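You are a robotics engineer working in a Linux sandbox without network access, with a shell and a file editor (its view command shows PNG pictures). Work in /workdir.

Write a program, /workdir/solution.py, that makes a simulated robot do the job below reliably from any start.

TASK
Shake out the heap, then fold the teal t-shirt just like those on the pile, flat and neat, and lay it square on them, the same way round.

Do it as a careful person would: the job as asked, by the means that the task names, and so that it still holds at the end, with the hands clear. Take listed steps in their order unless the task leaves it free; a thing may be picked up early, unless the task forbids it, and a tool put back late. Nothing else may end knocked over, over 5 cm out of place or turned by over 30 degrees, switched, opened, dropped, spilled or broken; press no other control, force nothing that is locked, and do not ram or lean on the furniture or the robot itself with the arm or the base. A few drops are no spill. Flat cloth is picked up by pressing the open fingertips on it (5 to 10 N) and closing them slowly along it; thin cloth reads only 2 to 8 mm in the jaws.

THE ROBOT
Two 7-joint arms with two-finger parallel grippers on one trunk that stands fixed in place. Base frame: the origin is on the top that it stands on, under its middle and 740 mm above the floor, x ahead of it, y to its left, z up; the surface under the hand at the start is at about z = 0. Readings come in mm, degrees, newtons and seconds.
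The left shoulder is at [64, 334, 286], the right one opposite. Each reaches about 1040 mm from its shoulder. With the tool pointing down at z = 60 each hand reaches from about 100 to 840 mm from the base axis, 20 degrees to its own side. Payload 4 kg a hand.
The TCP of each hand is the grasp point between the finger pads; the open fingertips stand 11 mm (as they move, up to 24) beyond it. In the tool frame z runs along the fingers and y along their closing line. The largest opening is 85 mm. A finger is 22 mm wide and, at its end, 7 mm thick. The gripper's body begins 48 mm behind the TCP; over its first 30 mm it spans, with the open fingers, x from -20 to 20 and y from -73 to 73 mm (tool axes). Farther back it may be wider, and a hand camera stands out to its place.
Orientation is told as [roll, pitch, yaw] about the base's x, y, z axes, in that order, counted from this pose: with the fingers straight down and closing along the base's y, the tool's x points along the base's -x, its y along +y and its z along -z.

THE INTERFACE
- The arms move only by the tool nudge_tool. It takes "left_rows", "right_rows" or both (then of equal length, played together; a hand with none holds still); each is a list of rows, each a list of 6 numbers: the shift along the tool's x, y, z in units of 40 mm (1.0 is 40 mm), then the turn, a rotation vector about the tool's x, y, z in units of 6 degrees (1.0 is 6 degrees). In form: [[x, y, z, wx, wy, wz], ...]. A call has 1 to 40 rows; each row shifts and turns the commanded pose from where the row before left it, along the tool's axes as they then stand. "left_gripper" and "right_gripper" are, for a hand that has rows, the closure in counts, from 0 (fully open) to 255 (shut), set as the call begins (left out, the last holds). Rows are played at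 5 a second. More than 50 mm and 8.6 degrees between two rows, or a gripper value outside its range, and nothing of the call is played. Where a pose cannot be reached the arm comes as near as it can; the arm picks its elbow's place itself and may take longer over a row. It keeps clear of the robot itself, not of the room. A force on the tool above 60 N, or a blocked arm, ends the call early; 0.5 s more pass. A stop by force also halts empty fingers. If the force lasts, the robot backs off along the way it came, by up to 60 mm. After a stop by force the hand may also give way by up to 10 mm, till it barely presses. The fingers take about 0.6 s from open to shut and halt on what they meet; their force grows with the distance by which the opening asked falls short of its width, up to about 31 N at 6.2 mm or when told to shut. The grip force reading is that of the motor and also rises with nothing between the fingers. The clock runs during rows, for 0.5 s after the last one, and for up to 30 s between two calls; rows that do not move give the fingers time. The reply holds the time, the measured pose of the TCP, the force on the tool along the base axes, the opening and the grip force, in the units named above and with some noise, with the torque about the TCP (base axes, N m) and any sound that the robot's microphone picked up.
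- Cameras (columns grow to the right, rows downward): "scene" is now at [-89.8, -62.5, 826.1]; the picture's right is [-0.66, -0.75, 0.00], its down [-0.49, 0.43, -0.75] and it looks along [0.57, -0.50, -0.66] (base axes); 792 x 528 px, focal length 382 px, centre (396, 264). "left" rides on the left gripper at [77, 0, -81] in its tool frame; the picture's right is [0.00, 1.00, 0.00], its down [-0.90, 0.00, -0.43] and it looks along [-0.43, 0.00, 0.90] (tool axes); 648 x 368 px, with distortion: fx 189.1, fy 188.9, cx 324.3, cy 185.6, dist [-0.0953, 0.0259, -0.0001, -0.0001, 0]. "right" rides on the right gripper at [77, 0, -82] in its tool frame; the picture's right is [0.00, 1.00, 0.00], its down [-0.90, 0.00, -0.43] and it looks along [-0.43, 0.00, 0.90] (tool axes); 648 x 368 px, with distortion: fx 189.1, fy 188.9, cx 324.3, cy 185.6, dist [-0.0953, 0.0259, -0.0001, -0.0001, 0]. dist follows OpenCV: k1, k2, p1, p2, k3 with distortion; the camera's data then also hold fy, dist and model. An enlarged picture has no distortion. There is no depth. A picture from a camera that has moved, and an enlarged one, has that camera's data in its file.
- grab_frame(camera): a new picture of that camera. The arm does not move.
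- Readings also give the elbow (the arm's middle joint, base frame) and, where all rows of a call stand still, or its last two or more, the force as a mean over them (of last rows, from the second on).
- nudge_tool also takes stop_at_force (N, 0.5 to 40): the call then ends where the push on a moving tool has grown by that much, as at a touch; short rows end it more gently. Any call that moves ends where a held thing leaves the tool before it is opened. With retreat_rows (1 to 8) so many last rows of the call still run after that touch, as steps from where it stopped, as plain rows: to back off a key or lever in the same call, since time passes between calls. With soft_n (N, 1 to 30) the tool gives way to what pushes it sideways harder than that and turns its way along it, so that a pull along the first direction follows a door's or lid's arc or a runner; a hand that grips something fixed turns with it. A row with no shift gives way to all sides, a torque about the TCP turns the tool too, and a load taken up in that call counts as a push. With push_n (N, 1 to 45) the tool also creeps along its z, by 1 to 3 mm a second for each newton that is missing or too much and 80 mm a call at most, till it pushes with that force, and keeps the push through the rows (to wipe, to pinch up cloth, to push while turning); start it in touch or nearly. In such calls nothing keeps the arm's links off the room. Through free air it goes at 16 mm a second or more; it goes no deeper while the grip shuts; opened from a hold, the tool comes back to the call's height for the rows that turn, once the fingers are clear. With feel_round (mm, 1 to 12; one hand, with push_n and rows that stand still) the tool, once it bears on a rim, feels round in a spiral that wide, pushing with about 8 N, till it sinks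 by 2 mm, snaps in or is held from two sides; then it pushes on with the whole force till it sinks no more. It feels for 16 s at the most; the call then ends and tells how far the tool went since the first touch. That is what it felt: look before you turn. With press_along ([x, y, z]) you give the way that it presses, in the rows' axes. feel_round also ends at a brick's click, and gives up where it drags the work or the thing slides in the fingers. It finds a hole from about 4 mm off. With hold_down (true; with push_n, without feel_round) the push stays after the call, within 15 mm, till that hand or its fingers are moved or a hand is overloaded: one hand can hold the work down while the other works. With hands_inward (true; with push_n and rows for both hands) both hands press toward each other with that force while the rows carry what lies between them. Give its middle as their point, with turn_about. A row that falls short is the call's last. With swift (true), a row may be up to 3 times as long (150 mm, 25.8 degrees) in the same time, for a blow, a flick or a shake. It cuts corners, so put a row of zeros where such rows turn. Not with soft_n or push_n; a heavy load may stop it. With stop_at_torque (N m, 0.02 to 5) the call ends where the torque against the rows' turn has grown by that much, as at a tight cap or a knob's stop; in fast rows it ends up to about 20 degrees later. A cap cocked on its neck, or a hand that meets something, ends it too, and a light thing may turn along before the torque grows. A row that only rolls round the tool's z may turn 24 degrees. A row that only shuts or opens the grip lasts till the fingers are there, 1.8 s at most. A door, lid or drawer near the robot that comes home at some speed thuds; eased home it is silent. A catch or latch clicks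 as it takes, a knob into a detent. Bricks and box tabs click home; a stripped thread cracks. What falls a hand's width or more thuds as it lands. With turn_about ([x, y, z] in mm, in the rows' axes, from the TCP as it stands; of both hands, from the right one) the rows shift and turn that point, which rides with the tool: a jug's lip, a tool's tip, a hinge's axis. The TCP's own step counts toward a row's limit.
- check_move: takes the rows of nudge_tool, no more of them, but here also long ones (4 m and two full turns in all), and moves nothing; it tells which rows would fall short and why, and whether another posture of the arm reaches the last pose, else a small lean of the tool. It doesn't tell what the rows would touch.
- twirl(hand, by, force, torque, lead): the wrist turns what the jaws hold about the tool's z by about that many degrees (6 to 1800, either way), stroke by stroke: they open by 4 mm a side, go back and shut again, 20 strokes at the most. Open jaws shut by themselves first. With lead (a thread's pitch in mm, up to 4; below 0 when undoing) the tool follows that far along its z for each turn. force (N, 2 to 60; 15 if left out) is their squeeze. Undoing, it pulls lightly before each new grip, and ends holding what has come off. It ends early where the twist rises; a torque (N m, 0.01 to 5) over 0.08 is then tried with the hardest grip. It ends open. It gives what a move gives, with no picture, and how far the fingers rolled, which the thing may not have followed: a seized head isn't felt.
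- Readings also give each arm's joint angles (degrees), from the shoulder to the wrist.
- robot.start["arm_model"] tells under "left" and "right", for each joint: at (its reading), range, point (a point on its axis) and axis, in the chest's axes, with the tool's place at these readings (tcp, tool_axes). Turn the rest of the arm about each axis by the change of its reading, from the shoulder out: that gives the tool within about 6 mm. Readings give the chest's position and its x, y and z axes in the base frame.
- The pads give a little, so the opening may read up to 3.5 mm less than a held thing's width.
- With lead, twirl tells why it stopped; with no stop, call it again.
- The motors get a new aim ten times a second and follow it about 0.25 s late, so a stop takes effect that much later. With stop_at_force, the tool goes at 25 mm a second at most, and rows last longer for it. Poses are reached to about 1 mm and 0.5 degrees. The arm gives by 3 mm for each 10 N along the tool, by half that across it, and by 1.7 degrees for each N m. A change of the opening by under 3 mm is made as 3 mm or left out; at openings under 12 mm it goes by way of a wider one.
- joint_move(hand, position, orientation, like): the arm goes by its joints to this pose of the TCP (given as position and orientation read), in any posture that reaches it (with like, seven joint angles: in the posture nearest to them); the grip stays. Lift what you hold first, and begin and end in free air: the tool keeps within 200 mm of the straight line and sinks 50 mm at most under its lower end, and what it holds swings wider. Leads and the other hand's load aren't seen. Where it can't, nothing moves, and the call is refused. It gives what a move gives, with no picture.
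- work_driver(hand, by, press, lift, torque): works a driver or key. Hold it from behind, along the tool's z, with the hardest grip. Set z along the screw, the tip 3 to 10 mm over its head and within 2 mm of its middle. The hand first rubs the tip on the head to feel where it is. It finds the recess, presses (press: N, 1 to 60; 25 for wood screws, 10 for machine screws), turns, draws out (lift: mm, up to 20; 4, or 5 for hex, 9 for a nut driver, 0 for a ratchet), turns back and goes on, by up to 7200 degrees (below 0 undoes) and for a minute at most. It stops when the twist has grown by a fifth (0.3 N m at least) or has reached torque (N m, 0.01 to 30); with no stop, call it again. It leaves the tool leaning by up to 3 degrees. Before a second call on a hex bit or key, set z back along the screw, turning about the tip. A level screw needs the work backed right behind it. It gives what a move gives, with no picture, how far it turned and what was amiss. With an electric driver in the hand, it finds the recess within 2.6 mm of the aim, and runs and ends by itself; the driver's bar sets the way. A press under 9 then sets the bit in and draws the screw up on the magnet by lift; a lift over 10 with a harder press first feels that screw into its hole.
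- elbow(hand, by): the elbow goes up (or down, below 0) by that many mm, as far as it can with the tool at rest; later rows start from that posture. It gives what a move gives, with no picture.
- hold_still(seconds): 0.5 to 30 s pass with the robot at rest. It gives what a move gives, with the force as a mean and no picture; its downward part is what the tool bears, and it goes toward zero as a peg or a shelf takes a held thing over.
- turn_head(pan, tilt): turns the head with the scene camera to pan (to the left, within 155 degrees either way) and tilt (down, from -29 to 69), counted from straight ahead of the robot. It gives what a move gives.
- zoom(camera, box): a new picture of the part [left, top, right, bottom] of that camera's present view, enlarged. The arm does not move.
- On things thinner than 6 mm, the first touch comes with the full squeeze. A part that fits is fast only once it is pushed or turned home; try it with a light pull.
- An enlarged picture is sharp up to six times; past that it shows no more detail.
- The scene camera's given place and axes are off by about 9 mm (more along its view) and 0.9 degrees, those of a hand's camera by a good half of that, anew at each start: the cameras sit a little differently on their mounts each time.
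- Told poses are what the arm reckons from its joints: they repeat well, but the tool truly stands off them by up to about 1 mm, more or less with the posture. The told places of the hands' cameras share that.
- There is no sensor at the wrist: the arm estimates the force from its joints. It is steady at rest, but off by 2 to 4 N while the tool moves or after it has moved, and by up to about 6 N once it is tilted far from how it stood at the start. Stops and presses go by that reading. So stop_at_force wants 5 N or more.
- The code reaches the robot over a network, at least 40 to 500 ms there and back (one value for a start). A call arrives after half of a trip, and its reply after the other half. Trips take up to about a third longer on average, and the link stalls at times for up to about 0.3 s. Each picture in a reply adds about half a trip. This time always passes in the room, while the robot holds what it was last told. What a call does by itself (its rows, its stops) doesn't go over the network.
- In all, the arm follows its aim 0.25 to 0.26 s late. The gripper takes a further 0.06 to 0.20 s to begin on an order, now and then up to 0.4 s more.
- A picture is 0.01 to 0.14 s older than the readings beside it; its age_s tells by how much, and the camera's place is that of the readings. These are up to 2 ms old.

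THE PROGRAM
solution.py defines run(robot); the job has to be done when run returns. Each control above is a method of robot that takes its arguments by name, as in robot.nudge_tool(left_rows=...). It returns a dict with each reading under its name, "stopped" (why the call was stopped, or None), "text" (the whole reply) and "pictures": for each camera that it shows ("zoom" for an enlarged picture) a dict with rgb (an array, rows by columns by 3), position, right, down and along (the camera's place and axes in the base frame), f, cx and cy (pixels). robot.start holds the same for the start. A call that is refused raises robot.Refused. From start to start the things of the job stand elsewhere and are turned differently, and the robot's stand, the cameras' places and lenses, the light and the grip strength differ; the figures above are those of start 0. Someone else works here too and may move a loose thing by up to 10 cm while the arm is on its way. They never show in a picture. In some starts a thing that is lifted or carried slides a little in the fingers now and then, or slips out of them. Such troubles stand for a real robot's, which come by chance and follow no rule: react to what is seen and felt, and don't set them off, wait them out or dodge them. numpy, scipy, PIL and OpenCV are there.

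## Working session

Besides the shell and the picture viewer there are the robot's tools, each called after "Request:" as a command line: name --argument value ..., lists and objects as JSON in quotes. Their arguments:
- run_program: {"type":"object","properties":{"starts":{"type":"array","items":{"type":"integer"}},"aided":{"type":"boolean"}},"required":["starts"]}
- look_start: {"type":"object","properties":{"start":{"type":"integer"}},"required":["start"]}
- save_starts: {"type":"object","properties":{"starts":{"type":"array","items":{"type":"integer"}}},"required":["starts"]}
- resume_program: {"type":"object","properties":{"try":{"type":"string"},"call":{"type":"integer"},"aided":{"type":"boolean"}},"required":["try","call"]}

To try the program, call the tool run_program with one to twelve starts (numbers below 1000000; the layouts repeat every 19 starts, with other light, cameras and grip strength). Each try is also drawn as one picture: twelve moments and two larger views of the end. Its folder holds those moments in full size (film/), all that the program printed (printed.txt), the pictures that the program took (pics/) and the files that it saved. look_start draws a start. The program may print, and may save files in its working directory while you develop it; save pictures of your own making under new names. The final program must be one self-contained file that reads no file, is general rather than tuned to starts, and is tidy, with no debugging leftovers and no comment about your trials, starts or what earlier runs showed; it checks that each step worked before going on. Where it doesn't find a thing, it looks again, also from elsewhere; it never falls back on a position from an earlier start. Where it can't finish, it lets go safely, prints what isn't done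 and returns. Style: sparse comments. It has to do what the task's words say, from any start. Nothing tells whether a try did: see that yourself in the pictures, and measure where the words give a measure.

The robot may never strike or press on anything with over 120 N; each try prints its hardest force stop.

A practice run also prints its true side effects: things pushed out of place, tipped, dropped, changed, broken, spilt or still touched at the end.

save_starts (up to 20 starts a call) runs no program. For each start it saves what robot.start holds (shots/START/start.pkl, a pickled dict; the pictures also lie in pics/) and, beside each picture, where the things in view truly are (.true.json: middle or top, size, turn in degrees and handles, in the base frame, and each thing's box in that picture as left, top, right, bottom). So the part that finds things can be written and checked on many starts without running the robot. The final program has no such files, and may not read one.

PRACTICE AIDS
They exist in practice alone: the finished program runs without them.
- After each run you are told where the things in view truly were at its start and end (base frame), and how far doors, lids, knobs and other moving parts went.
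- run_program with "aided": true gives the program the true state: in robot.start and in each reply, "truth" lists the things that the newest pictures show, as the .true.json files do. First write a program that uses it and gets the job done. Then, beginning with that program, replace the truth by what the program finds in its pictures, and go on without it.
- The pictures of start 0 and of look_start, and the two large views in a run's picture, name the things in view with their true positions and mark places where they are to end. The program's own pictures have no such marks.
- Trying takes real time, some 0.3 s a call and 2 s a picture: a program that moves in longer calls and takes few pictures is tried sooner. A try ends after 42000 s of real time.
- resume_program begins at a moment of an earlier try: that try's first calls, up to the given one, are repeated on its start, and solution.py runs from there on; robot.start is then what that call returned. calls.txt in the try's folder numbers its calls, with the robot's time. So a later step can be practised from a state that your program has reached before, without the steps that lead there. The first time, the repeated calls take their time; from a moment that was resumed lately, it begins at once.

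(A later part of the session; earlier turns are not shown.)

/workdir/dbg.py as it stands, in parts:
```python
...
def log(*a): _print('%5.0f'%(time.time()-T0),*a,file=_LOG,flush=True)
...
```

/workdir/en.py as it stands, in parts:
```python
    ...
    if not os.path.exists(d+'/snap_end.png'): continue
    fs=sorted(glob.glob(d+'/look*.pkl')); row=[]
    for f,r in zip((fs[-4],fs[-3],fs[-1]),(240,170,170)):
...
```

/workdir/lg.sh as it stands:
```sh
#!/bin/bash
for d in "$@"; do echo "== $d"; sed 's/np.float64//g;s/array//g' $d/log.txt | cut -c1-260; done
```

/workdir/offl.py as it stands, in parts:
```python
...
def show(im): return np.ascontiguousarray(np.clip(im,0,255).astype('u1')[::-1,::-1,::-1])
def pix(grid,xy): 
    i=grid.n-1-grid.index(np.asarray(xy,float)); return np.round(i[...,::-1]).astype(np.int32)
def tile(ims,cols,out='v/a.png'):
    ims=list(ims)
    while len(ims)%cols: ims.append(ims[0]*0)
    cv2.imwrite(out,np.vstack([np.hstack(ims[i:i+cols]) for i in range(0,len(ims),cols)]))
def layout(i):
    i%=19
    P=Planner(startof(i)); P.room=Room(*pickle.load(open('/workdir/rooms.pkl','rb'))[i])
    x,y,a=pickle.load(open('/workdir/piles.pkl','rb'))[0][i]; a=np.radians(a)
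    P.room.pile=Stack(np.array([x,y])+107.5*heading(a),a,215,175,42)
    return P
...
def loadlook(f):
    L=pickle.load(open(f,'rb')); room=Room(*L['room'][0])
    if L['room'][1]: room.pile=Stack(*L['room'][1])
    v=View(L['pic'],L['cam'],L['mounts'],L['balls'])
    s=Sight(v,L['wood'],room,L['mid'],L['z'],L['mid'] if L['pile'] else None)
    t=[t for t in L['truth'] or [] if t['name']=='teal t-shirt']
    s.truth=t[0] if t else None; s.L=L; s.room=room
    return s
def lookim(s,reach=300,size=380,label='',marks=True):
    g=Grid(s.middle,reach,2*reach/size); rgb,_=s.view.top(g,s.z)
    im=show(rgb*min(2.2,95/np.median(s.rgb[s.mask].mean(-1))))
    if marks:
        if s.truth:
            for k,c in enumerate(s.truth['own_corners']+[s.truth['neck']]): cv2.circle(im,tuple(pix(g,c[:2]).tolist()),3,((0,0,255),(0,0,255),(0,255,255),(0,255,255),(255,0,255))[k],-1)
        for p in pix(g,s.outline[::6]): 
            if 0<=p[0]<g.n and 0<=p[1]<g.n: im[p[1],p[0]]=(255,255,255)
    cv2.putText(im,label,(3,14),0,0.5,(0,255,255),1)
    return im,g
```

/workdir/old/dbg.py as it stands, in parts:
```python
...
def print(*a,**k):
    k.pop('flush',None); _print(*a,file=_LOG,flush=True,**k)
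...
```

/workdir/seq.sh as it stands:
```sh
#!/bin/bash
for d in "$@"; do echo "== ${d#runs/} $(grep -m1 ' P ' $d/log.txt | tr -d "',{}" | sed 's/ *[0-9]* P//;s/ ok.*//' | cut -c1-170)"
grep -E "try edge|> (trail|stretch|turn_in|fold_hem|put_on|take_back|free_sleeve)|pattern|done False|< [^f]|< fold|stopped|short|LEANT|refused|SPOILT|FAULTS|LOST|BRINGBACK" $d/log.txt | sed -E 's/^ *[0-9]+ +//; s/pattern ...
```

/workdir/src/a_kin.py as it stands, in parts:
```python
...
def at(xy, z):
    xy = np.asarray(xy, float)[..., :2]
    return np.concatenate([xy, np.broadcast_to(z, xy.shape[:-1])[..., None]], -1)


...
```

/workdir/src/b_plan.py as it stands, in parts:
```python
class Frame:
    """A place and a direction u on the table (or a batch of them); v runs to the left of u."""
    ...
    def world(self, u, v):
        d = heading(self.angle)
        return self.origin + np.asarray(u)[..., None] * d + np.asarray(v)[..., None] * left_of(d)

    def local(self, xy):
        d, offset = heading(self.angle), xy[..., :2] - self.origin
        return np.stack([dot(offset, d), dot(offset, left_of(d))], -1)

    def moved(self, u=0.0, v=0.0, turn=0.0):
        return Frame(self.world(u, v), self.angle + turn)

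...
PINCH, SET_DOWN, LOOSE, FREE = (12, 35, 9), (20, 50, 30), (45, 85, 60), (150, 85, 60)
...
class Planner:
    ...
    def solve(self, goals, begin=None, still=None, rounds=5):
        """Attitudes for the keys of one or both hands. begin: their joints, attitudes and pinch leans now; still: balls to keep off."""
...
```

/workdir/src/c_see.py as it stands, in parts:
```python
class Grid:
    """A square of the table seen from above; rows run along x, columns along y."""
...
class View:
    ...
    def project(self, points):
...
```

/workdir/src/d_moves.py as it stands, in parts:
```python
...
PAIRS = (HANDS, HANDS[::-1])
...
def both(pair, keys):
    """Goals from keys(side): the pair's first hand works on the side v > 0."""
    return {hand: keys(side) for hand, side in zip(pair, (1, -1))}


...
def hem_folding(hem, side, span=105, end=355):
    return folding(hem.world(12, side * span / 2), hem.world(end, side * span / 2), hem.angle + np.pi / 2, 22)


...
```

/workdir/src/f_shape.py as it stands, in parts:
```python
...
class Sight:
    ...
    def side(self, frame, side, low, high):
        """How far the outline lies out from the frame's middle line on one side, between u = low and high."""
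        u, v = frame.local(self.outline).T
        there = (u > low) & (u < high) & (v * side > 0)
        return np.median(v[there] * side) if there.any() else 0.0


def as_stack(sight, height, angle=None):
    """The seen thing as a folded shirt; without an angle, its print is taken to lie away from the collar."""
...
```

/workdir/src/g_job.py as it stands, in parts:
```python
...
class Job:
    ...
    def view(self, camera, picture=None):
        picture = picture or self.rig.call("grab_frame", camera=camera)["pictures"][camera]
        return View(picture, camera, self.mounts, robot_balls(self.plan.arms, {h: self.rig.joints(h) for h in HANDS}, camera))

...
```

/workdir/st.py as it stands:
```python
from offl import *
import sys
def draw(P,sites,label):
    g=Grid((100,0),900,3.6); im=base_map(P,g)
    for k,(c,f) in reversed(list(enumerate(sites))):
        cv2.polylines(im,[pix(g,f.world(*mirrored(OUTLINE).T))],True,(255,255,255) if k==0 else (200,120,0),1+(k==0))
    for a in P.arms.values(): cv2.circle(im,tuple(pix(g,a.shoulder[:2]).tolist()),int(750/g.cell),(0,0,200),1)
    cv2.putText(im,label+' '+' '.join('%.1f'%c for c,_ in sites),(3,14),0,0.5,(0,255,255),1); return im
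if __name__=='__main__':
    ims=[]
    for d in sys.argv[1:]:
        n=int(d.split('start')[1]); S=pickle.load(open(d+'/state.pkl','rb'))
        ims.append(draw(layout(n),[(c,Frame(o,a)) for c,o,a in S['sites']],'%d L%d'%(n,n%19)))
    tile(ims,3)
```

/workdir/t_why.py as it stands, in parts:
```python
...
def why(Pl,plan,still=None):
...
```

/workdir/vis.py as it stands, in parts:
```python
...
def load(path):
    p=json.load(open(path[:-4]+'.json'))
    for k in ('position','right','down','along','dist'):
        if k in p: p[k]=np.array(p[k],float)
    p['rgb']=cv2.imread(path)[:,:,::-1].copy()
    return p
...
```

Request:
run_program --starts '[209,210,211,213,214,215,217,218,220,221,223,227]' --aided true

```text
start 209: the program ran to its end; ended at 1534 s after 582 calls; force stops 0; side effects: none; picture: runs/040_start209/film.png
truly, at the start (base frame, mm): teal t-shirt middle [621.0, -432.0, 32.0], its own corners (two of the hem, then the upper outer ends) [[693.0, -397.0, 1.0], [628.0, -431.0, 1.0], [540.0, -357.0, 1.0], [700.0, -482.0, 1.0]], the middle of its top edge [535.0, -440.0, 5.0], 20% lying open; folded teal t-shirt middle [420.0, 11.0, 31.0], turned 159.0 degrees; folded teal t-shirt middle [419.0, 2.0, 10.0], turned 157.0 degrees
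truly, at the end (base frame, mm): teal t-shirt middle [417.0, 29.0, 57.0], its own corners (two of the hem, then the upper outer ends) [[419.0, -64.0, 46.0], [341.0, -37.0, 56.0], [365.0, 37.0, 70.0], [453.0, -11.0, 55.0]], the middle of its top edge [381.0, -80.0, 43.0], 28% lying open; folded teal t-shirt middle [420.0, 11.0, 31.0], turned 159.0 degrees; folded teal t-shirt middle [419.0, 2.0, 10.0], turned 157.0 degrees
LAID look 14 [[-88, 109], [-101, -85], [102, -82], [90, 121]] neck [100. -20.] top 87.0 ['it is larger than those on the pile', 'it is not square on the pile', 'something sticks out']
LAID look 49 [[-102, 83], [-96, -86], [63, -117], [97, 72]] neck [98. -7.] top 83.0 ['it is larger than those on the pile', 'it is not square on the pile']
Not done: it is larger than those on the pile; it is not square on the pile

start 210: the program ran to its end; ended at 978 s after 355 calls; force stops 0; side effects: none; picture: runs/040_start210/film.png
truly, at the start (base frame, mm): teal t-shirt middle [365.0, -442.0, 32.0], its own corners (two of the hem, then the upper outer ends) [[415.0, -381.0, 1.0], [371.0, -439.0, 1.0], [259.0, -408.0, 1.0], [457.0, -455.0, 1.0]], the middle of its top edge [289.0, -486.0, 5.0], 20% lying open; folded teal t-shirt middle [207.0, -36.0, 31.0], turned 134.0 degrees; folded teal t-shirt middle [201.0, -44.0, 10.0], turned 131.0 degrees
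truly, at the end (base frame, mm): teal t-shirt middle [227.0, -32.0, 59.0], its own corners (two of the hem, then the upper outer ends) [[206.0, -95.0, 46.0], [176.0, -77.0, 51.0], [211.0, -101.0, 61.0], [189.0, -18.0, 67.0]], the middle of its top edge [128.0, -120.0, 42.0], 29% lying open; folded teal t-shirt middle [207.0, -36.0, 31.0], turned 134.0 degrees; folded teal t-shirt middle [201.0, -44.0, 10.0], turned 131.0 degrees
LAID look 13 [[-95, -88], [78, -135], [114, 49], [-97, 102]] neck [107.  -3.] top 83.0 ['it is larger than those on the pile', 'it is not square on the pile', 'something sticks out']
LAID look 30 [[-113, 89], [-108, -88], [109, -73], [100, 93]] neck [114.   4.] top 86.0 []
The shirt lies folded on the pile.

start 211: the program ran to its end; ended at 318 s after 140 calls; force stops 0; side effects: none; picture: runs/040_start211/film.png
truly, at the start (base frame, mm): teal t-shirt middle [146.0, -190.0, 32.0], its own corners (two of the hem, then the upper outer ends) [[225.0, -204.0, 1.0], [152.0, -194.0, 1.0], [124.0, -82.0, 1.0], [181.0, -278.0, 1.0]], the middle of its top edge [71.0, -146.0, 5.0], 20% lying open
truly, at the end (base frame, mm): teal t-shirt middle [355.0, 345.0, 62.0], its own corners (two of the hem, then the upper outer ends) [[274.0, 313.0, 53.0], [280.0, 340.0, 73.0], [316.0, 311.0, 77.0], [314.0, 386.0, 64.0]], the middle of its top edge [262.0, 341.0, 43.0], 24% lying open; folded teal t-shirt middle [339.0, 342.0, 31.0], turned 99.0 degrees; folded teal t-shirt middle [328.0, 331.0, 10.0], turned 96.0 degrees
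LAID look 12 [[-103, 79], [-103, -85], [99, -74], [89, 55]] neck [ 76. -13.] top 90.0 []
The shirt lies folded on the pile.

start 213: the program ran to its end; ended at 498 s after 171 calls; force stops 0; side effects: none; picture: runs/040_start213/film.png
truly, at the start (base frame, mm): teal t-shirt middle [133.0, -587.0, 32.0], its own corners (two of the hem, then the upper outer ends) [[211.0, -570.0, 1.0], [140.0, -588.0, 1.0], [72.0, -494.0, 1.0], [198.0, -655.0, 1.0]], the middle of its top edge [47.0, -574.0, 5.0], 21% lying open; folded teal t-shirt middle [392.0, -25.0, 31.0], turned 59.0 degrees; folded teal t-shirt middle [384.0, -28.0, 10.0], turned 56.0 degrees
truly, at the end (base frame, mm): teal t-shirt middle [405.0, -44.0, 58.0], its own corners (two of the hem, then the upper outer ends) [[317.0, -54.0, 43.0], [356.0, 13.0, 48.0], [348.0, -38.0, 60.0], [415.0, -9.0, 61.0]], the middle of its top edge [293.0, 4.0, 47.0], 28% lying open; folded teal t-shirt middle [392.0, -25.0, 31.0], turned 59.0 degrees; folded teal t-shirt middle [384.0, -28.0, 10.0], turned 56.0 degrees
LAID look 14 [[-95, -89], [111, -75], [83, 91], [-103, 93]] neck [103.  24.] top 83.0 []
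The shirt lies folded on the pile.

start 214: the program ran to its end; ended at 1647 s after 607 calls; force stops 0; side effects: none; picture: runs/040_start214/film.png
truly, at the start (base frame, mm): teal t-shirt middle [196.0, -38.0, 32.0], its own corners (two of the hem, then the upper outer ends) [[188.0, 41.0, 1.0], [198.0, -31.0, 1.0], [96.0, -88.0, 1.0], [271.0, 18.0, 1.0]], the middle of its top edge [173.0, -122.0, 5.0], 21% lying open
truly, at the end (base frame, mm): teal t-shirt middle [-165.0, 261.0, 59.0], its own corners (two of the hem, then the upper outer ends) [[-146.0, 208.0, 45.0], [-213.0, 220.0, 51.0], [-146.0, 204.0, 63.0], [-210.0, 202.0, 49.0]], the middle of its top edge [-164.0, 136.0, 43.0], 28% lying open; folded teal t-shirt middle [-177.0, 236.0, 31.0], turned 175.0 degrees; folded teal t-shirt middle [-179.0, 226.0, 10.0], turned 172.0 degrees
LAID look 19 [[-106, -78], [91, -93], [104, 86], [-109, 80]] neck [104.   5.] top 87.0 ['it is larger than those on the pile', 'something sticks out']
LAID look 31 [[-109, -76], [110, -62], [100, 85], [-113, 78]] neck [97. -9.] top 81.0 ['it is larger than those on the pile']
LAID look 41 [[-108, -80], [92, -78], [96, 101], [-115, 83]] neck [100.  21.] top 83.0 ['it is larger than those on the pile', 'it is not square on the pile', 'its collar is not in the middle']
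Not done: it is larger than those on the pile; it is not square on the pile; its collar is not in the middle

start 215: the program ran to its end; ended at 279 s after 120 calls; force stops 0; side effects: none; picture: runs/040_start215/film.png
truly, at the start (base frame, mm): teal t-shirt middle [523.0, -577.0, 32.0], its own corners (two of the hem, then the upper outer ends) [[561.0, -508.0, 1.0], [529.0, -573.0, 1.0], [413.0, -563.0, 1.0], [616.0, -573.0, 1.0]], the middle of its top edge [457.0, -634.0, 5.0], 20% lying open; folded teal t-shirt middle [246.0, 3.0, 31.0], turned 124.0 degrees; folded teal t-shirt middle [238.0, -2.0, 10.0], turned 122.0 degrees
truly, at the end (base frame, mm): teal t-shirt middle [267.0, 13.0, 57.0], its own corners (two of the hem, then the upper outer ends) [[218.0, -62.0, 43.0], [207.0, -15.0, 60.0], [252.0, -27.0, 70.0], [239.0, 54.0, 51.0]], the middle of its top edge [160.0, -52.0, 43.0], 27% lying open; folded teal t-shirt middle [246.0, 3.0, 31.0], turned 124.0 degrees; folded teal t-shirt middle [238.0, -2.0, 10.0], turned 122.0 degrees
LAID look 12 [[-104, -89], [122, -56], [92, 74], [-110, 80]] neck [103.  -4.] top 86.0 []
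The shirt lies folded on the pile.

start 217: the program ran to its end; ended at 893 s after 349 calls; force stops 0; side effects: none; picture: runs/040_start217/film.png
truly, at the start (base frame, mm): teal t-shirt middle [308.0, -54.0, 32.0], its own corners (two of the hem, then the upper outer ends) [[270.0, 16.0, 1.0], [307.0, -47.0, 1.0], [236.0, -139.0, 1.0], [355.0, 26.0, 1.0]], the middle of its top edge [320.0, -141.0, 5.0], 20% lying open
truly, at the end (base frame, mm): teal t-shirt middle [-164.0, 209.0, 60.0], its own corners (two of the hem, then the upper outer ends) [[-172.0, 141.0, 43.0], [-223.0, 155.0, 46.0], [-149.0, 180.0, 67.0], [-206.0, 188.0, 68.0]], the middle of its top edge [-201.0, 100.0, 43.0], 26% lying open; folded teal t-shirt middle [-174.0, 194.0, 31.0], turned 159.0 degrees; folded teal t-shirt middle [-171.0, 185.0, 10.0], turned 157.0 degrees
LAID look 13 [[-113, -81], [95, -88], [92, 101], [-106, 77]] neck [105.   5.] top 86.0 ['it is larger than those on the pile', 'it is not square on the pile', 'its collar is not in the middle']
LAID look 25 [[-101, -84], [106, -72], [89, 90], [-104, 78]] neck [100.   3.] top 87.0 []
The shirt lies folded on the pile.

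start 218: the program ran to its end; ended at 2380 s after 805 calls; force stops 0; side effects: none; picture: runs/040_start218/film.png
truly, at the start (base frame, mm): teal t-shirt middle [211.0, -502.0, 32.0], its own corners (two of the hem, then the upper outer ends) [[285.0, -530.0, 1.0], [216.0, -507.0, 1.0], [209.0, -391.0, 1.0], [229.0, -594.0, 1.0]], the middle of its top edge [145.0, -445.0, 5.0], 21% lying open; folded teal t-shirt middle [366.0, -37.0, 31.0], turned 60.0 degrees; folded teal t-shirt middle [358.0, -40.0, 10.0], turned 58.0 degrees
truly, at the end (base frame, mm): teal t-shirt middle [359.0, -445.0, 7.0], its own corners (two of the hem, then the upper outer ends) [[133.0, -529.0, 2.0], [154.0, -386.0, 23.0], [483.0, -399.0, 9.0], [407.0, -626.0, 4.0]], the middle of its top edge [555.0, -441.0, 2.0], 69% lying open
Not done: a side did not fold straight

start 220: the program ran to its end; ended at 479 s after 170 calls; force stops 0; side effects: none; picture: runs/040_start220/film.png
truly, at the start (base frame, mm): teal t-shirt middle [499.0, -453.0, 32.0], its own corners (two of the hem, then the upper outer ends) [[535.0, -382.0, 1.0], [504.0, -448.0, 1.0], [388.0, -443.0, 1.0], [592.0, -445.0, 1.0]], the middle of its top edge [435.0, -512.0, 5.0], 20% lying open; folded teal t-shirt middle [255.0, -22.0, 31.0], turned 114.0 degrees; folded teal t-shirt middle [250.0, -31.0, 10.0], turned 112.0 degrees
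truly, at the end (base frame, mm): teal t-shirt middle [264.0, -16.0, 59.0], its own corners (two of the hem, then the upper outer ends) [[212.0, -81.0, 50.0], [180.0, -6.0, 49.0], [249.0, -55.0, 70.0], [245.0, 24.0, 54.0]], the middle of its top edge [153.0, -70.0, 50.0], 28% lying open; folded teal t-shirt middle [255.0, -22.0, 31.0], turned 114.0 degrees; folded teal t-shirt middle [250.0, -31.0, 10.0], turned 112.0 degrees
LAID look 15 [[-100, -93], [112, -86], [110, 76], [-101, 72]] neck [114.   0.] top 82.0 []
The shirt lies folded on the pile.

start 221: the program ran to its end; ended at 1509 s after 590 calls; force stops 0; side effects: none; picture: runs/040_start221/film.png
truly, at the start (base frame, mm): teal t-shirt middle [199.0, -473.0, 32.0], its own corners (two of the hem, then the upper outer ends) [[277.0, -489.0, 1.0], [205.0, -477.0, 1.0], [181.0, -364.0, 1.0], [231.0, -561.0, 1.0]], the middle of its top edge [125.0, -427.0, 5.0], 20% lying open; folded teal t-shirt middle [371.0, -113.0, 31.0], turned 68.0 degrees; folded teal t-shirt middle [362.0, -117.0, 10.0], turned 65.0 degrees
truly, at the end (base frame, mm): teal t-shirt middle [386.0, -120.0, 60.0], its own corners (two of the hem, then the upper outer ends) [[298.0, -109.0, 48.0], [348.0, -79.0, 53.0], [313.0, -101.0, 67.0], [378.0, -62.0, 70.0]], the middle of its top edge [290.0, -77.0, 43.0], 26% lying open; folded teal t-shirt middle [371.0, -113.0, 31.0], turned 68.0 degrees; folded teal t-shirt middle [362.0, -117.0, 10.0], turned 65.0 degrees
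LAID look 28 [[-101, -72], [94, -112], [99, 83], [-106, 83]] neck [102.   5.] top 81.0 ['it is larger than those on the pile', 'it is not square on the pile', 'something sticks out']
LAID look 41 [[-104, -83], [89, -85], [92, 85], [-102, 86]] neck [89. -5.] top 84.0 []
The shirt lies folded on the pile.

start 223: the program ran to its end; ended at 715 s after 254 calls; force stops 0; side effects: none; picture: runs/040_start223/film.png
truly, at the start (base frame, mm): teal t-shirt middle [359.0, -60.0, 32.0], its own corners (two of the hem, then the upper outer ends) [[349.0, 19.0, 1.0], [361.0, -53.0, 1.0], [261.0, -113.0, 1.0], [432.0, -1.0, 1.0]], the middle of its top edge [338.0, -144.0, 5.0], 21% lying open
truly, at the end (base frame, mm): teal t-shirt middle [-183.0, 198.0, 59.0], its own corners (two of the hem, then the upper outer ends) [[-134.0, 122.0, 49.0], [-207.0, 131.0, 50.0], [-156.0, 127.0, 56.0], [-218.0, 140.0, 64.0]], the middle of its top edge [-177.0, 83.0, 43.0], 27% lying open; folded teal t-shirt middle [-181.0, 188.0, 31.0], turned -172.0 degrees; folded teal t-shirt middle [-170.0, 177.0, 10.0], turned -174.0 degrees
LAID look 16 [[-105, 81], [-106, -76], [112, -66], [105, 81]] neck [103. -10.] top 85.0 []
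The shirt lies folded on the pile.

start 227: the program ran to its end; ended at 639 s after 254 calls; force stops 0; side effects: none; picture: runs/040_start227/film.png
truly, at the start (base frame, mm): teal t-shirt middle [267.0, -311.0, 32.0], its own corners (two of the hem, then the upper outer ends) [[339.0, -278.0, 1.0], [274.0, -311.0, 1.0], [187.0, -233.0, 1.0], [344.0, -364.0, 1.0]], the middle of its top edge [180.0, -316.0, 5.0], 21% lying open; folded teal t-shirt middle [362.0, 158.0, 31.0], turned 89.0 degrees; folded teal t-shirt middle [352.0, 157.0, 10.0], turned 86.0 degrees
truly, at the end (base frame, mm): teal t-shirt middle [378.0, 157.0, 58.0], its own corners (two of the hem, then the upper outer ends) [[291.0, 138.0, 48.0], [308.0, 168.0, 45.0], [341.0, 112.0, 74.0], [327.0, 196.0, 57.0]], the middle of its top edge [264.0, 156.0, 43.0], 25% lying open; folded teal t-shirt middle [362.0, 158.0, 31.0], turned 89.0 degrees; folded teal t-shirt middle [352.0, 157.0, 10.0], turned 86.0 degrees
LAID look 18 [[-104, 80], [-105, -83], [97, -83], [89, 92]] neck [98.  5.] top 81.0 []
The shirt lies folded on the pile.
```

```bash
cd /workdir; cat > fm.py <<'E'
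from offl import *
import sys
ims=[]
for d in sys.argv[1:]:
    fs=sorted(glob.glob(d+'/look*.pkl'),key=lambda f:int(f.split('look')[1][:-4]))
    for f in [f for f in fs if pickle.load(open(f,'rb'))['z']>50]:
        s=loadlook(f); p=s.room.pile; F=Frame(p.middle,p.angle); t=s.truth
        g=Grid((0,0),150,1.0); xy=F.world(g.xy[...,0],g.xy[...,1]); uv=s.view.project(at(xy,s.z)).astype('f4')
        im=show(cv2.remap(s.view.rgb,uv[...,0],uv[...,1],cv2.INTER_LINEAR)*min(2.2,95/np.median(s.rgb[s.mask].mean(-1))))
        cv2.polylines(im,[pix(g,np.array([[1,1],[1,-1],[-1,-1],[-1,1]])*(p.length/2,p.width/2))],True,(0,255,255),1)
        if t:
            for c in t['own_corners']+[t['neck']]: cv2.circle(im,tuple(pix(g,F.local(np.array(c))).tolist()),3,(0,0,255),-1)
            for c in t['corners']: cv2.circle(im,tuple(pix(g,F.local(np.array(c))).tolist()),3,(255,255,255),-1)
        cv2.putText(im,d.split('start')[1]+' '+f.split('look')[1][:-4],(3,14),0,0.5,(0,255,255),1); ims.append(im)
tile(ims,5)
E
python3 fm.py runs/040*; ./seq.sh runs/040* | sed "s/FAULTS \[[^]]*\]/FAULTS/g; s/'//g" | cut -c1-1100
```

```text
== 040_start209 
trail stretch [m0.51 u9.0 T] e1T x e3T [m0.43 u5.0 F] e2F [m0.75 u0.9 F] free_sleeve x x turn_in turn_in turn_in fold_hem put_on_pile FAULTS take_back trail trail x stretch trail stretch [m0.55 u10.2 F] e1F x e3F [m0.84 u1.1 T] e1T x e-1T x e1F x e-1F [m0.90 u1.1 T] e1T [m0.94 u0.7 F] free_sleeve turn_in turn_in turn_in turn_in fold_hem SPOILT the shirt did not fold up neatly trail stretch x trail stretch x trail stretch [m0.53 u10.6 F] e2F [m0.82 u0.8 F] free_sleeve x x turn_in turn_in turn_in turn_in fold_hem SPOILT the shirt did not fold up neatly trail stretch x trail stretch [m0.67 u9.9 T] e-1T x e3T [m0.79 u1.0 F] e-1F x e1F x e-1T x e1T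 x e2F [m0.81 u0.9 F] free_sleeve x x turn_in turn_in turn_in turn_in fold_hem put_on_pile FAULTS 
== 040_start210 
trail stretch [m0.65 u9.2 F] e-1F [m0.97 u0.4 F] free_sleeve turn_in turn_in turn_in fold_hem put_on_pile FAULTS take_back trail trail stretch x trail stretch [m0.45 u9.7 T] e-1T x e-1F [m0.68 u3.8 T] e3T [m0.82 u0.6 F] free_sleeve turn_in turn_in SPOILT a side did not fold straight [m0.50 u4.6 F] e-1F [m0.81 u0.8 F] free_sleeve [m0.90 u0.6 F] free_sleeve turn_in turn_in turn_in fold_hem put_on_pile FAULTS 
== 040_start211 
trail stretch stopped! short! [m0.67 u8.7 F] e-1F [m0.99 u0.5 F] free_sleeve turn_in turn_in fold_hem put_on_pile FAULTS 
== 040_start213 
trail stretch [m0.61 u3.9 T] e2T [m0.72 u1.2 F] e1F x e-1F refused! [m1.00 u0.5 F] free_sleeve turn_in turn_in turn_in fold_hem put_on_pile FAULTS 
== 040_start214 
trail refused! stretch [m0.56 u10.3 F] e2F [m0.79 u1.0 F] free_sleeve [m0.90 u0.8 F] free_sleeve [m1.00 u0.5 F] turn_in SPOILT a side did not fold straight [m0.60 u3.7 F] e-1F [m0.83 u1.3 F] e3F [m0.83 u0.6 F] free_sleeve turn_in turn_in fold_hem put_on_pile refused! refused! refused! refused! refused! refused! refused! refused! refused! refused! FAIL x put_on_pile FAULTS take_back trail trail stretch [m0.51 u7.3 F] e1F [m0.89 u0.9 F] free_sleeve turn_in turn_in fold_hem put_on_pile refused! refused! refused! refused! refused! refused! refused! refused! refused! refused! FAIL x put_on_pile FAULTS take_back trail trail stretch [m0.67 u9.3 F] e-1F [m0.68 u0.8 F] free_sleeve turn_in turn_in fold_hem refused! put_on_pile FAULTS 
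== 040_start215 
trail [m0.42 u12.1 F] e3F [m0.85 u0.8 F] free_sleeve turn_in turn_in turn_in fold_hem put_on_pile FAULTS 
== 040_start217 
trail stretch stopped! short! [m0.61 u9.4 T] e1T [m0.64 u4.0 F] e3F [m0.80 u0.7 F] free_sleeve turn_in turn_in fold_hem put_on_pile FAULTS take_back trail trail stretch [m0.71 u7.8 T] e1T [m0.61 u3.3 F] e3F [m0.78 u2.7 F] e2F [m0.89 u0.5 F] free_sleeve turn_in turn_in fold_hem put_on_pile FAULTS 
== 040_start218 
trail stretch [m0.50 u8.8 T] e-1T x e-1F [m0.77 u1.4 T] e3T [m0.89 u0.7 F] free_sleeve x e1F x e-1F x e1T x e-1T x e2F [m0.82 u1.0 F] free_sleeve x [m0.88 u1.1 F] e1F x e-1F x e1T [m1.00 u0.4 T] e1T x e-1T x e1F x e-1F x e2T [m0.86 u1.1 F] e-1F x e1F x e-1T x e3F [m0.81 u1.1 F] e-1F x e1F x e-1T x e2F [m0.84 u0.9 F] free_sleeve x x turn_in turn_in turn_in fold_hem SPOILT the hem is out of reach trail stretch [m0.51 u7.5 F] e3F refused! [m0.82 u0.8 F] free_sleeve x FAIL [m0.69 u2.1 F] e2F [m0.77 u0.7 F] free_sleeve x x turn_in turn_in turn_in turn_in fold_hem SPOILT the hem is out of reach trail stretch [m0.55 u8.0 F] e-1F [m0.93 u0.5 F] free_sleeve e1F x e-1F x e1T [m0.98 u0.6 T] e1T x e-1T x e1F x e-1F [m0.96 u0.5 T] e1T x e-1T x e1F x e-1F [m0.92 u0.7 T] e1T x e1F x e-1T x e2T [m0.85 u0.8 F] free_sleeve x turn_in turn_in turn_in fold_hem SPOILT the hem is out of reach trail stretch trail stretch [m0.45 u13.1 T] e2T [m0.52 u3.8 F] e2F [m0.49 u3.2 F] e2F [m0.62 u1.8 F] e1F x e3F [m0.75 u1.3 F] e1F x e-1F x e1T x e-1T x e3F [m0.60 u3.4 F] e2F [m0.76 u1.1 F] e1F x e-1F [m0.81 u1.0 F] f
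== 040_start220 
trail stretch [m0.66 u8.6 F] e-1F x e3F [m0.74 u3.2 F] e2F [m0.79 u0.9 F] free_sleeve [m0.92 u0.6 F] free_sleeve x turn_in turn_in turn_in fold_hem put_on_pile FAULTS 
== 040_start221 
trail stretch [m0.66 u8.8 T] e1T x e3T [m0.65 u3.1 F] e2F [m0.83 u0.7 F] free_sleeve [m0.91 u0.8 F] free_sleeve [m0.94 u0.5 F] e1F [m0.93 u0.5 F] turn_in turn_in fold_hem SPOILT the hem is out of reach trail stretch [m0.32 u8.7 F] trail stretch [m0.46 u9.9 F] e1F x e1T x trail stretch [m0.65 u8.5 T] e-1T [m0.79 u3.0 F] e3F [m0.84 u0.8 F] free_sleeve [m0.93 u0.7 F] free_sleeve [m0.97 u0.4 F] turn_in turn_in fold_hem put_on_pile FAULTS take_back trail trail stretch [m0.52 u12.4 F] e2F [m0.43 u2.5 F] e2F [m0.54 u2.3 F] e1F [m0.81 u0.9 F] free_sleeve [m0.95 u0.6 F] free_sleeve turn_in turn_in fold_hem put_on_pile FAULTS 
== 040_start223 
trail stretch [m0.50 u11.9 F] e2F [m0.69 u1.1 T] e1T x e-1T [m0.82 u1.5 F] e-1F x e1F [m0.82 u1.6 F] e-1F x e-1T [m0.97 u0.6 T] e1T x e-1T [m0.90 u0.8 F] free_sleeve turn_in turn_in fold_hem put_on_pile FAULTS 
== 040_start227 
trail stretch [m0.53 u10.0 F] e-1F FAIL [m0.53 u10.0 F] e3F [m0.75 u1.9 F] e2F [m0.76 u1.0 F] free_sleeve [m0.86 u1.0 F] e1F [m0.87 u1.1 F] e-1F [m0.82 u1.4 F] e3F [m0.91 u0.6 F] free_sleeve turn_in turn_in fold_hem put_on_pile FAULTS 
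```

View /workdir/v/a.png

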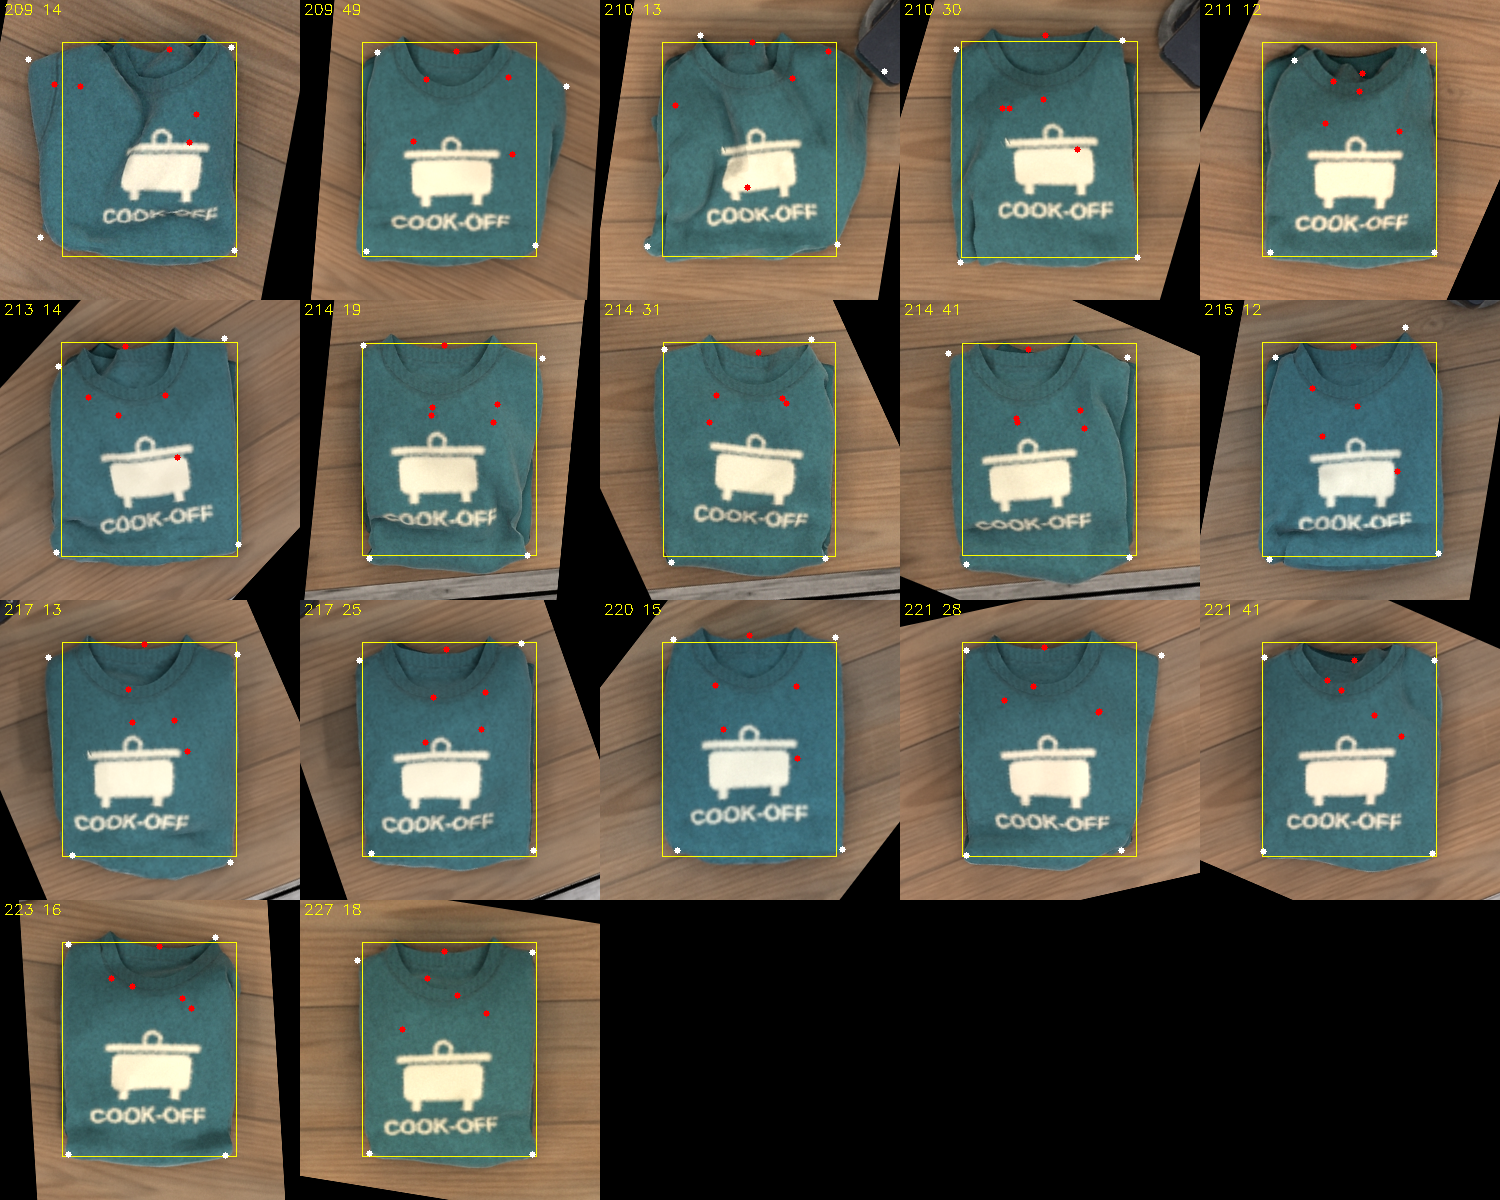

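```bash
cd /workdir && for s in 218 221 209; do echo == $s; grep -E " sites | strip | packet | side |pattern.*|SPOILT| final " runs/040_start$s/log.txt | grep -B1 -E " sites | strip | packet | side |SPOILT| final " | grep -v "^--" | sed -E 's/^ *[0-9]+ //; s/(\.[0-9])[0-9]+/\1/g; s/np.float64//g; s/ +/ /g' | cut -c1-190; done; python3 st.py runs/040_start{218,221,213,209,214,210}
```

```text
== 218
sites [(8.4, 356.0, -426.0, -5), (9.1, 361.0, -403.0, -179)] pile 213.8 174.5
 pattern match 0.8 untidy 0.9 flaw 58 collar 3 sides 48 58 up False [ 353. -425.] 354.0
side 1 line [73. 91.3] got [77.8 82.6] moves 1
side -1 line [72.1 93.6] got [ 74.9 100. ] moves 2
strip 423.9 179.2 6.7 8.9 sides [(78.1), (62.4)] end 364.0
SPOILT the hem is out of reach
 pattern match 0.7 untidy 0.7 flaw 44 collar 8 sides 41 44 up False [ 352. -430.] 353.0
side 1 line [73. 91.3] got [65.1 93.9] moves 2
side -1 line [78.5 88. ] got [80.2 85.7] moves 2
strip 423.4 170.5 7.0 8.6 sides [(75.2), (60.4)] end 363.0
SPOILT the hem is out of reach
 pattern match 0.8 untidy 0.8 flaw 51 collar 7 sides 51 12 up False [ 351. -416.] 355.0
side 1 line [73. 91.3] got [70. 84.9] moves 1
side -1 line [76. 92.5] got [83.9 93.7] moves 2
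strip 429.6 169.8 5.5 7.0 sides [(72.1), (69.8)] end 375.5
SPOILT the hem is out of reach
 pattern match 0.7 untidy 0.9 flaw 53 collar 8 sides 53 47 up False [ 356. -423.] 356.0
side 1 line [73. 91.3] got [75.9 77.2] moves 1
SPOILT a side did not fold straight
== 221
sites [(7.6, 349.0, 378.0, 3), (8.8, 352.0, 233.0, 4), (9.6, 331.0, 254.0, 38), (9.7, 354.0, 351.0, -179), (11.2, 336.0, 257.0, 170)] pile 214.8 174.5
 pattern match 0.9 untidy 0.5 flaw 13 collar 6 sides 13 9 up False [344. 241.] 4.0
side 1 line [73. 91.3] got [78.3 89.7] moves 1
side -1 line [71.9 90.1] got [76.6 85.4] moves 1
strip 431.2 166.7 4.6 8.5 sides [(70.8), (75.6)] end 376.9
SPOILT the hem is out of reach
 pattern match 0.9 untidy 0.4 flaw 10 collar 5 sides 10 10 up False [356. 231.] 4.0
side 1 line [73. 91.3] got [72.2 87.1] moves 1
side -1 line [74.9 91.4] got [82.9 87.4] moves 1
strip 426.5 164.7 4.8 9.1 sides [(66.9), (75.9)] end 367.5
packet 218.5 174.3 4.0 2.2
final L 238 W 198 u -120 118 v -108 90 bulges [ 3.5 11.9 5.1] ink 0.8 [-33.1 -2.2] pile [-47.4 1.5]
 pattern match 0.9 untidy 0.6 flaw 18 collar 7 sides 13 18 up False [366. 234.] -1.0
side 1 line [73. 91.3] got [67.1 92.1] moves 1
side -1 line [77.5 88.8] got [80.9 85.9] moves 1
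strip 428.6 165.9 6.5 10.4 sides [(69.5), (69.4)] end 371.7
packet 208.1 174.0 2.5 3.1
final L 227 W 180 u -122 106 v -92 88 bulges [2.7 3.1 6.4] ink 0.7 [-34.9 2.7] pile [-48.1 1.1]
== 209
sites [(4.0, 539.0, -360.0, 14), (5.3, 524.0, -363.0, -159), (5.6, 578.0, -370.0, 37), (6.1, 436.0, -381.0, -2), (6.8, 459.0, -380.0, -182)] pile 213.8 174.2
 pattern match 0.7 untidy 0.9 flaw 54 collar 7 sides 54 40 up False [ 548. -357.] 12.0
side 1 line [73. 91.1] got [55.6 82.1] moves 1
side -1 line [83.2 93.6] got [102.5 94.6] moves 2
strip 432.6 169.7 6.1 8.4 sides [(62.7), (71.6)] end 381.4
packet 216.9 165.6 4.8 9.8
final L 228 W 208 u -115 113 v -88 120 bulges [10.9 2. 3. ] ink 0.6 [-23.9 -11.8] pile [-47.3 0.2]
 pattern match 0.9 untidy 0.7 flaw 26 collar 4 sides 26 9 up False [ 542. -386.] 17.0
side 1 line [73. 91.1] got [69.2 91.2] moves 2
side -1 line [76.4 89.1] got [82.2 90.6] moves 2
strip 425.2 169.6 7.0 9.7 sides [(65.1), (71.0)] end 366.8
packet 206.9 167.2 4.8 11.6
SPOILT the shirt did not fold up neatly
 pattern match 0.8 untidy 0.8 flaw 49 collar 3 sides 49 46 up False [ 537. -356.] 15.0
side 1 line [73. 91.1] got [69.8 87.5] moves 2
side -1 line [76.1 91. ] got [74.6 93.6] moves 2
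strip 422.3 169.0 8.1 10.4 sides [(62.7), (66.5)] end 360.9
packet 209.0 171.0 4.6 11.2
SPOILT the shirt did not fold up neatly
 pattern match 0.8 untidy 0.9 flaw 55 collar 6 sides 55 47 up False [ 541. -361.] 13.0
side 1 line [73. 91.1] got [68.2 88.8] moves 2
side -1 line [76.9 90.3] got [81.3 94.4] moves 2
strip 425.0 172.1 6.5 9.6 sides [(68.8), (67.5)] end 366.4
packet 206.4 179.1 3.4 4.5
final L 228 W 208 u -116 111 v -115 93 bulges [6.6 4.7 3.8] ink 0.9 [-33.2 -1.8] pile [-47.5 0.5]
```

View /workdir/v/a.png

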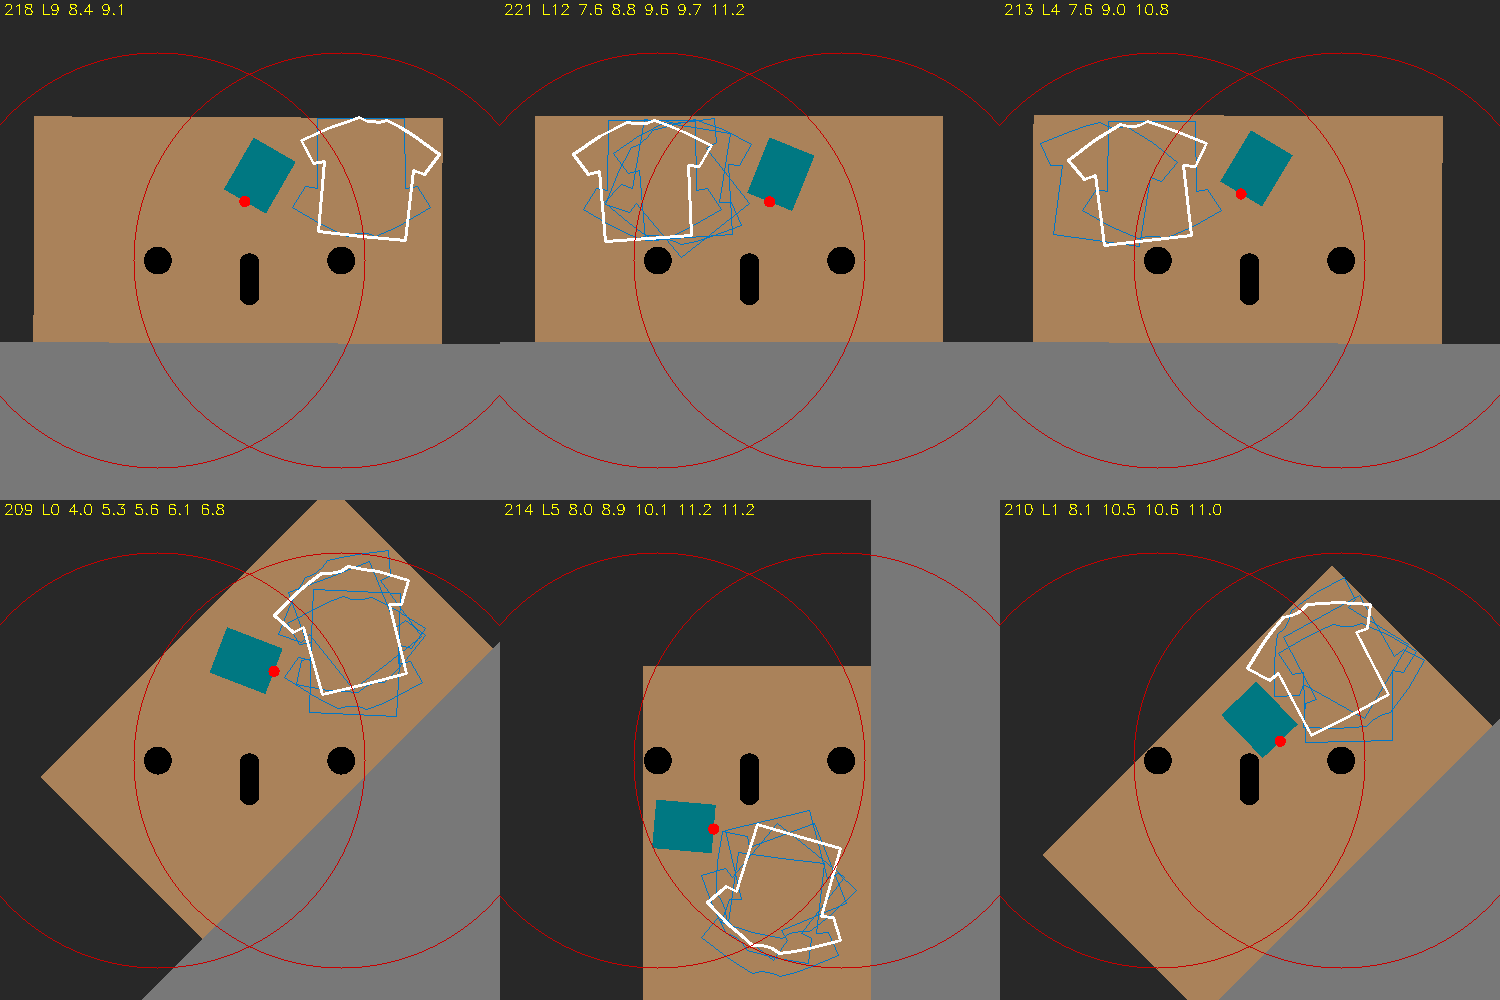

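```bash
cd /workdir && cat > t_hem.py <<'E'
from t_why import *
import re
def strips(d):
    n=None
    for l in open(d+'/log.txt'):
        m=re.match(r' *\d+ look (\d+)',l)
        if m: n=int(m[1])
        if ' pattern ' in l: a=float(l.split()[-1])
        if ' strip ' in l: yield d,n,a
def one(job):
    global PINCH
    d,n,a=job; s=loadlook('%s/look%02d.pkl'%(d,n)); Pl=layout(int(d.split('start')[1])); Pl.room=s.room
    strip=as_stack(s,20,np.radians(a)); sides=[s.side(strip.fold,k,10,70) for k in (1,-1)]
    hem,end=strip.fold.moved(0,(sides[0]-sides[1])/2),2*(strip.length-215)-56
    out=['%s %d hem %s'%(d[-3:],n,hem.origin.round())]
    for name,play,span in (('now',(12,35,9),105),('yaw30',(30,35,9),105),('lean45',(12,45,9),105),('both',(30,45,9),105),('all',(30,45,13),105)):
        res=[]
        for p in PAIRS*3:
            g=both(p,lambda k:hem_folding(hem,k,span,end))
            for keys in g.values():
                for k in keys:
                    if k.play==(12,35,9): k.play=play
            r=Pl.solve(g); res.append((r.fault,r.cost,r))
        res.sort(key=lambda r:r[:2]); out.append('  %s %s cost %.1f %s'%(name,np.array([r[0] for r in res[:3]]),res[0][1],why(Pl,res[0][2]) if name in ('now','both') else ''))
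    return '\n'.join(out)
if __name__=='__main__':
    J=[j for d in sys.argv[1:] for j in strips(d)]
    with Pool(2) as p:
        for r in p.map(one,J[:5],1): print(r)
E
OMP_NUM_THREADS=1 python3 t_hem.py runs/040_start218 runs/040_start221
```

```text
218 17 hem [ 136. -405.]
  now [0.4 0.4 0.4] cost 3.9 l slack 21(j4)@94% free -2@0% elbow 23@94% | r slack 9(j4)@15% free 42@10% elbow 86@94% | gap 83@42% L15 R15
  yaw30 [0. 0. 0.] cost 0.8 
  lean45 [0. 0. 0.] cost 1.0 
  both [0. 0. 0.] cost 0.7 l slack 34(j4)@94% free 17@0% elbow 36@94% | r slack 8(j4)@15% free 45@10% elbow 90@94% | gap 82@42% L15 R15
  all [0. 0. 0.] cost 0.6 
218 26 hem [ 136. -417.]
  now [3.1 3.1 3.1] cost 13.7 l slack 24(j4)@94% free -12@0% elbow 26@94% | r slack 9(j4)@15% free 49@10% elbow 88@94% | gap 37@47% L11 R10
  yaw30 [0. 0. 0.] cost 1.0 
  lean45 [1.4 1.4 1.4] cost 7.5 
  both [0. 0. 0.] cost 0.8 l slack 28(j4)@94% free 9@10% elbow 30@94% | r slack 10(j4)@15% free 47@10% elbow 88@94% | gap 70@42% L10 R10
  all [0. 0. 0.] cost 0.7 
218 36 hem [ 126. -403.]
  now [2.9 2.9 2.9] cost 13.2 l slack 13(j4)@94% free -12@0% elbow 15@94% | r slack 9(j4)@15% free 41@10% elbow 86@94% | gap 40@78% L12 R10
  yaw30 [0. 0. 0.] cost 1.1 
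  lean45 [0.6 0.6 0.6] cost 4.6 
  both [0. 0. 0.] cost 0.9 l slack 38(j4)@94% free 11@10% elbow 40@94% | r slack 10(j4)@21% free 38@10% elbow 87@94% | gap 86@42% L15 R15
  all [0. 0. 0.] cost 0.8 
221 13 hem [122. 222.]
  now [1.6 1.6 1.6] cost 8.8 l slack 5(j4)@10% free -7@10% elbow 94@94% | r slack 13(j4)@10% free 26@10% elbow 59@94% | gap 19@5% L8 R10
  yaw30 [1.3 1.3 1.3] cost 7.0 
  lean45 [0. 0. 0.] cost 1.5 
  both [0. 0. 0.] cost 1.0 l slack 10(j4)@21% free 15@21% elbow 91@94% | r slack 11(j4)@10% free 19@10% elbow 51@94% | gap 25@0% L8 R14
  all [0. 0. 0.] cost 0.8 
221 25 hem [136. 218.]
  now [0. 0. 0.] cost 1.1 l slack 6(j4)@15% free 8@10% elbow 99@94% | r slack 13(j4)@10% free 28@10% elbow 56@94% | gap 25@0% L8 R10
  yaw30 [0. 0. 0.] cost 0.9 
  lean45 [0. 0. 0.] cost 1.1 
  both [0. 0. 0.] cost 0.7 l slack 8(j4)@21% free 16@10% elbow 91@94% | r slack 11(j4)@10% free 21@10% elbow 51@94% | gap 29@21% L8 R10
  all [0. 0. 0.] cost 0.6 
```

```bash
cd /workdir && cat > rd.py <<'E'
# pictures of the folding rounds: spread shirt, strip, packet, result
from offl import *
import sys,re
ims=[]
def crop(d,n,a,r,txt):
    s=loadlook('%s/look%02d.pkl'%(d,n)); F=Frame(s.middle,np.radians(a)) if s.z<50 else Frame(s.room.pile.middle,s.room.pile.angle)
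    g=Grid((0,0),r,r/125.001); xy=F.world(g.xy[...,0],g.xy[...,1]); uv=s.view.project(at(xy,s.z)).astype('f4')
    im=show(cv2.remap(s.view.rgb,uv[...,0],uv[...,1],cv2.INTER_LINEAR)*min(2.2,95/np.median(s.rgb[s.mask].mean(-1))))[:250,:250].copy()
    if s.truth:
        for c in s.truth['own_corners']: cv2.circle(im,tuple(pix(g,F.local(np.array(c))).tolist()),2,(0,0,255),-1)
    cv2.putText(im,'%s/%d %s'%(d[-3:],n,txt),(3,14),0,0.45,(0,255,255),1); return im
for d in sys.argv[1:]:
    row=[]
    for l in open(d+'/log.txt'):
        m=re.match(r' *\d+ look (\d+)',l)
        if m: n=int(m[1])
        if ' pattern ' in l: a=float(l.split()[-1]); pn=n
        if '> fold_sides' in l: row=[(pn,280,'')]
        if ' strip ' in l: row.append((n,230,''))
        if ' packet ' in l: row=row[:2]+[(n,150,'')]
        if ' final ' in l: row.append((n,150,''))
        if ('SPOILT' in l or 'FAULTS' in l) and len(row)>2:
            r=[crop(d,k,a,*x) for k,*x in row]; ims+=r+[r[0]*0]*(4-len(r)); row=[]
tile(ims,8)
E
python3 rd.py runs/040_start{209,210,211,213,214,217}
```

```text
(no output)
```

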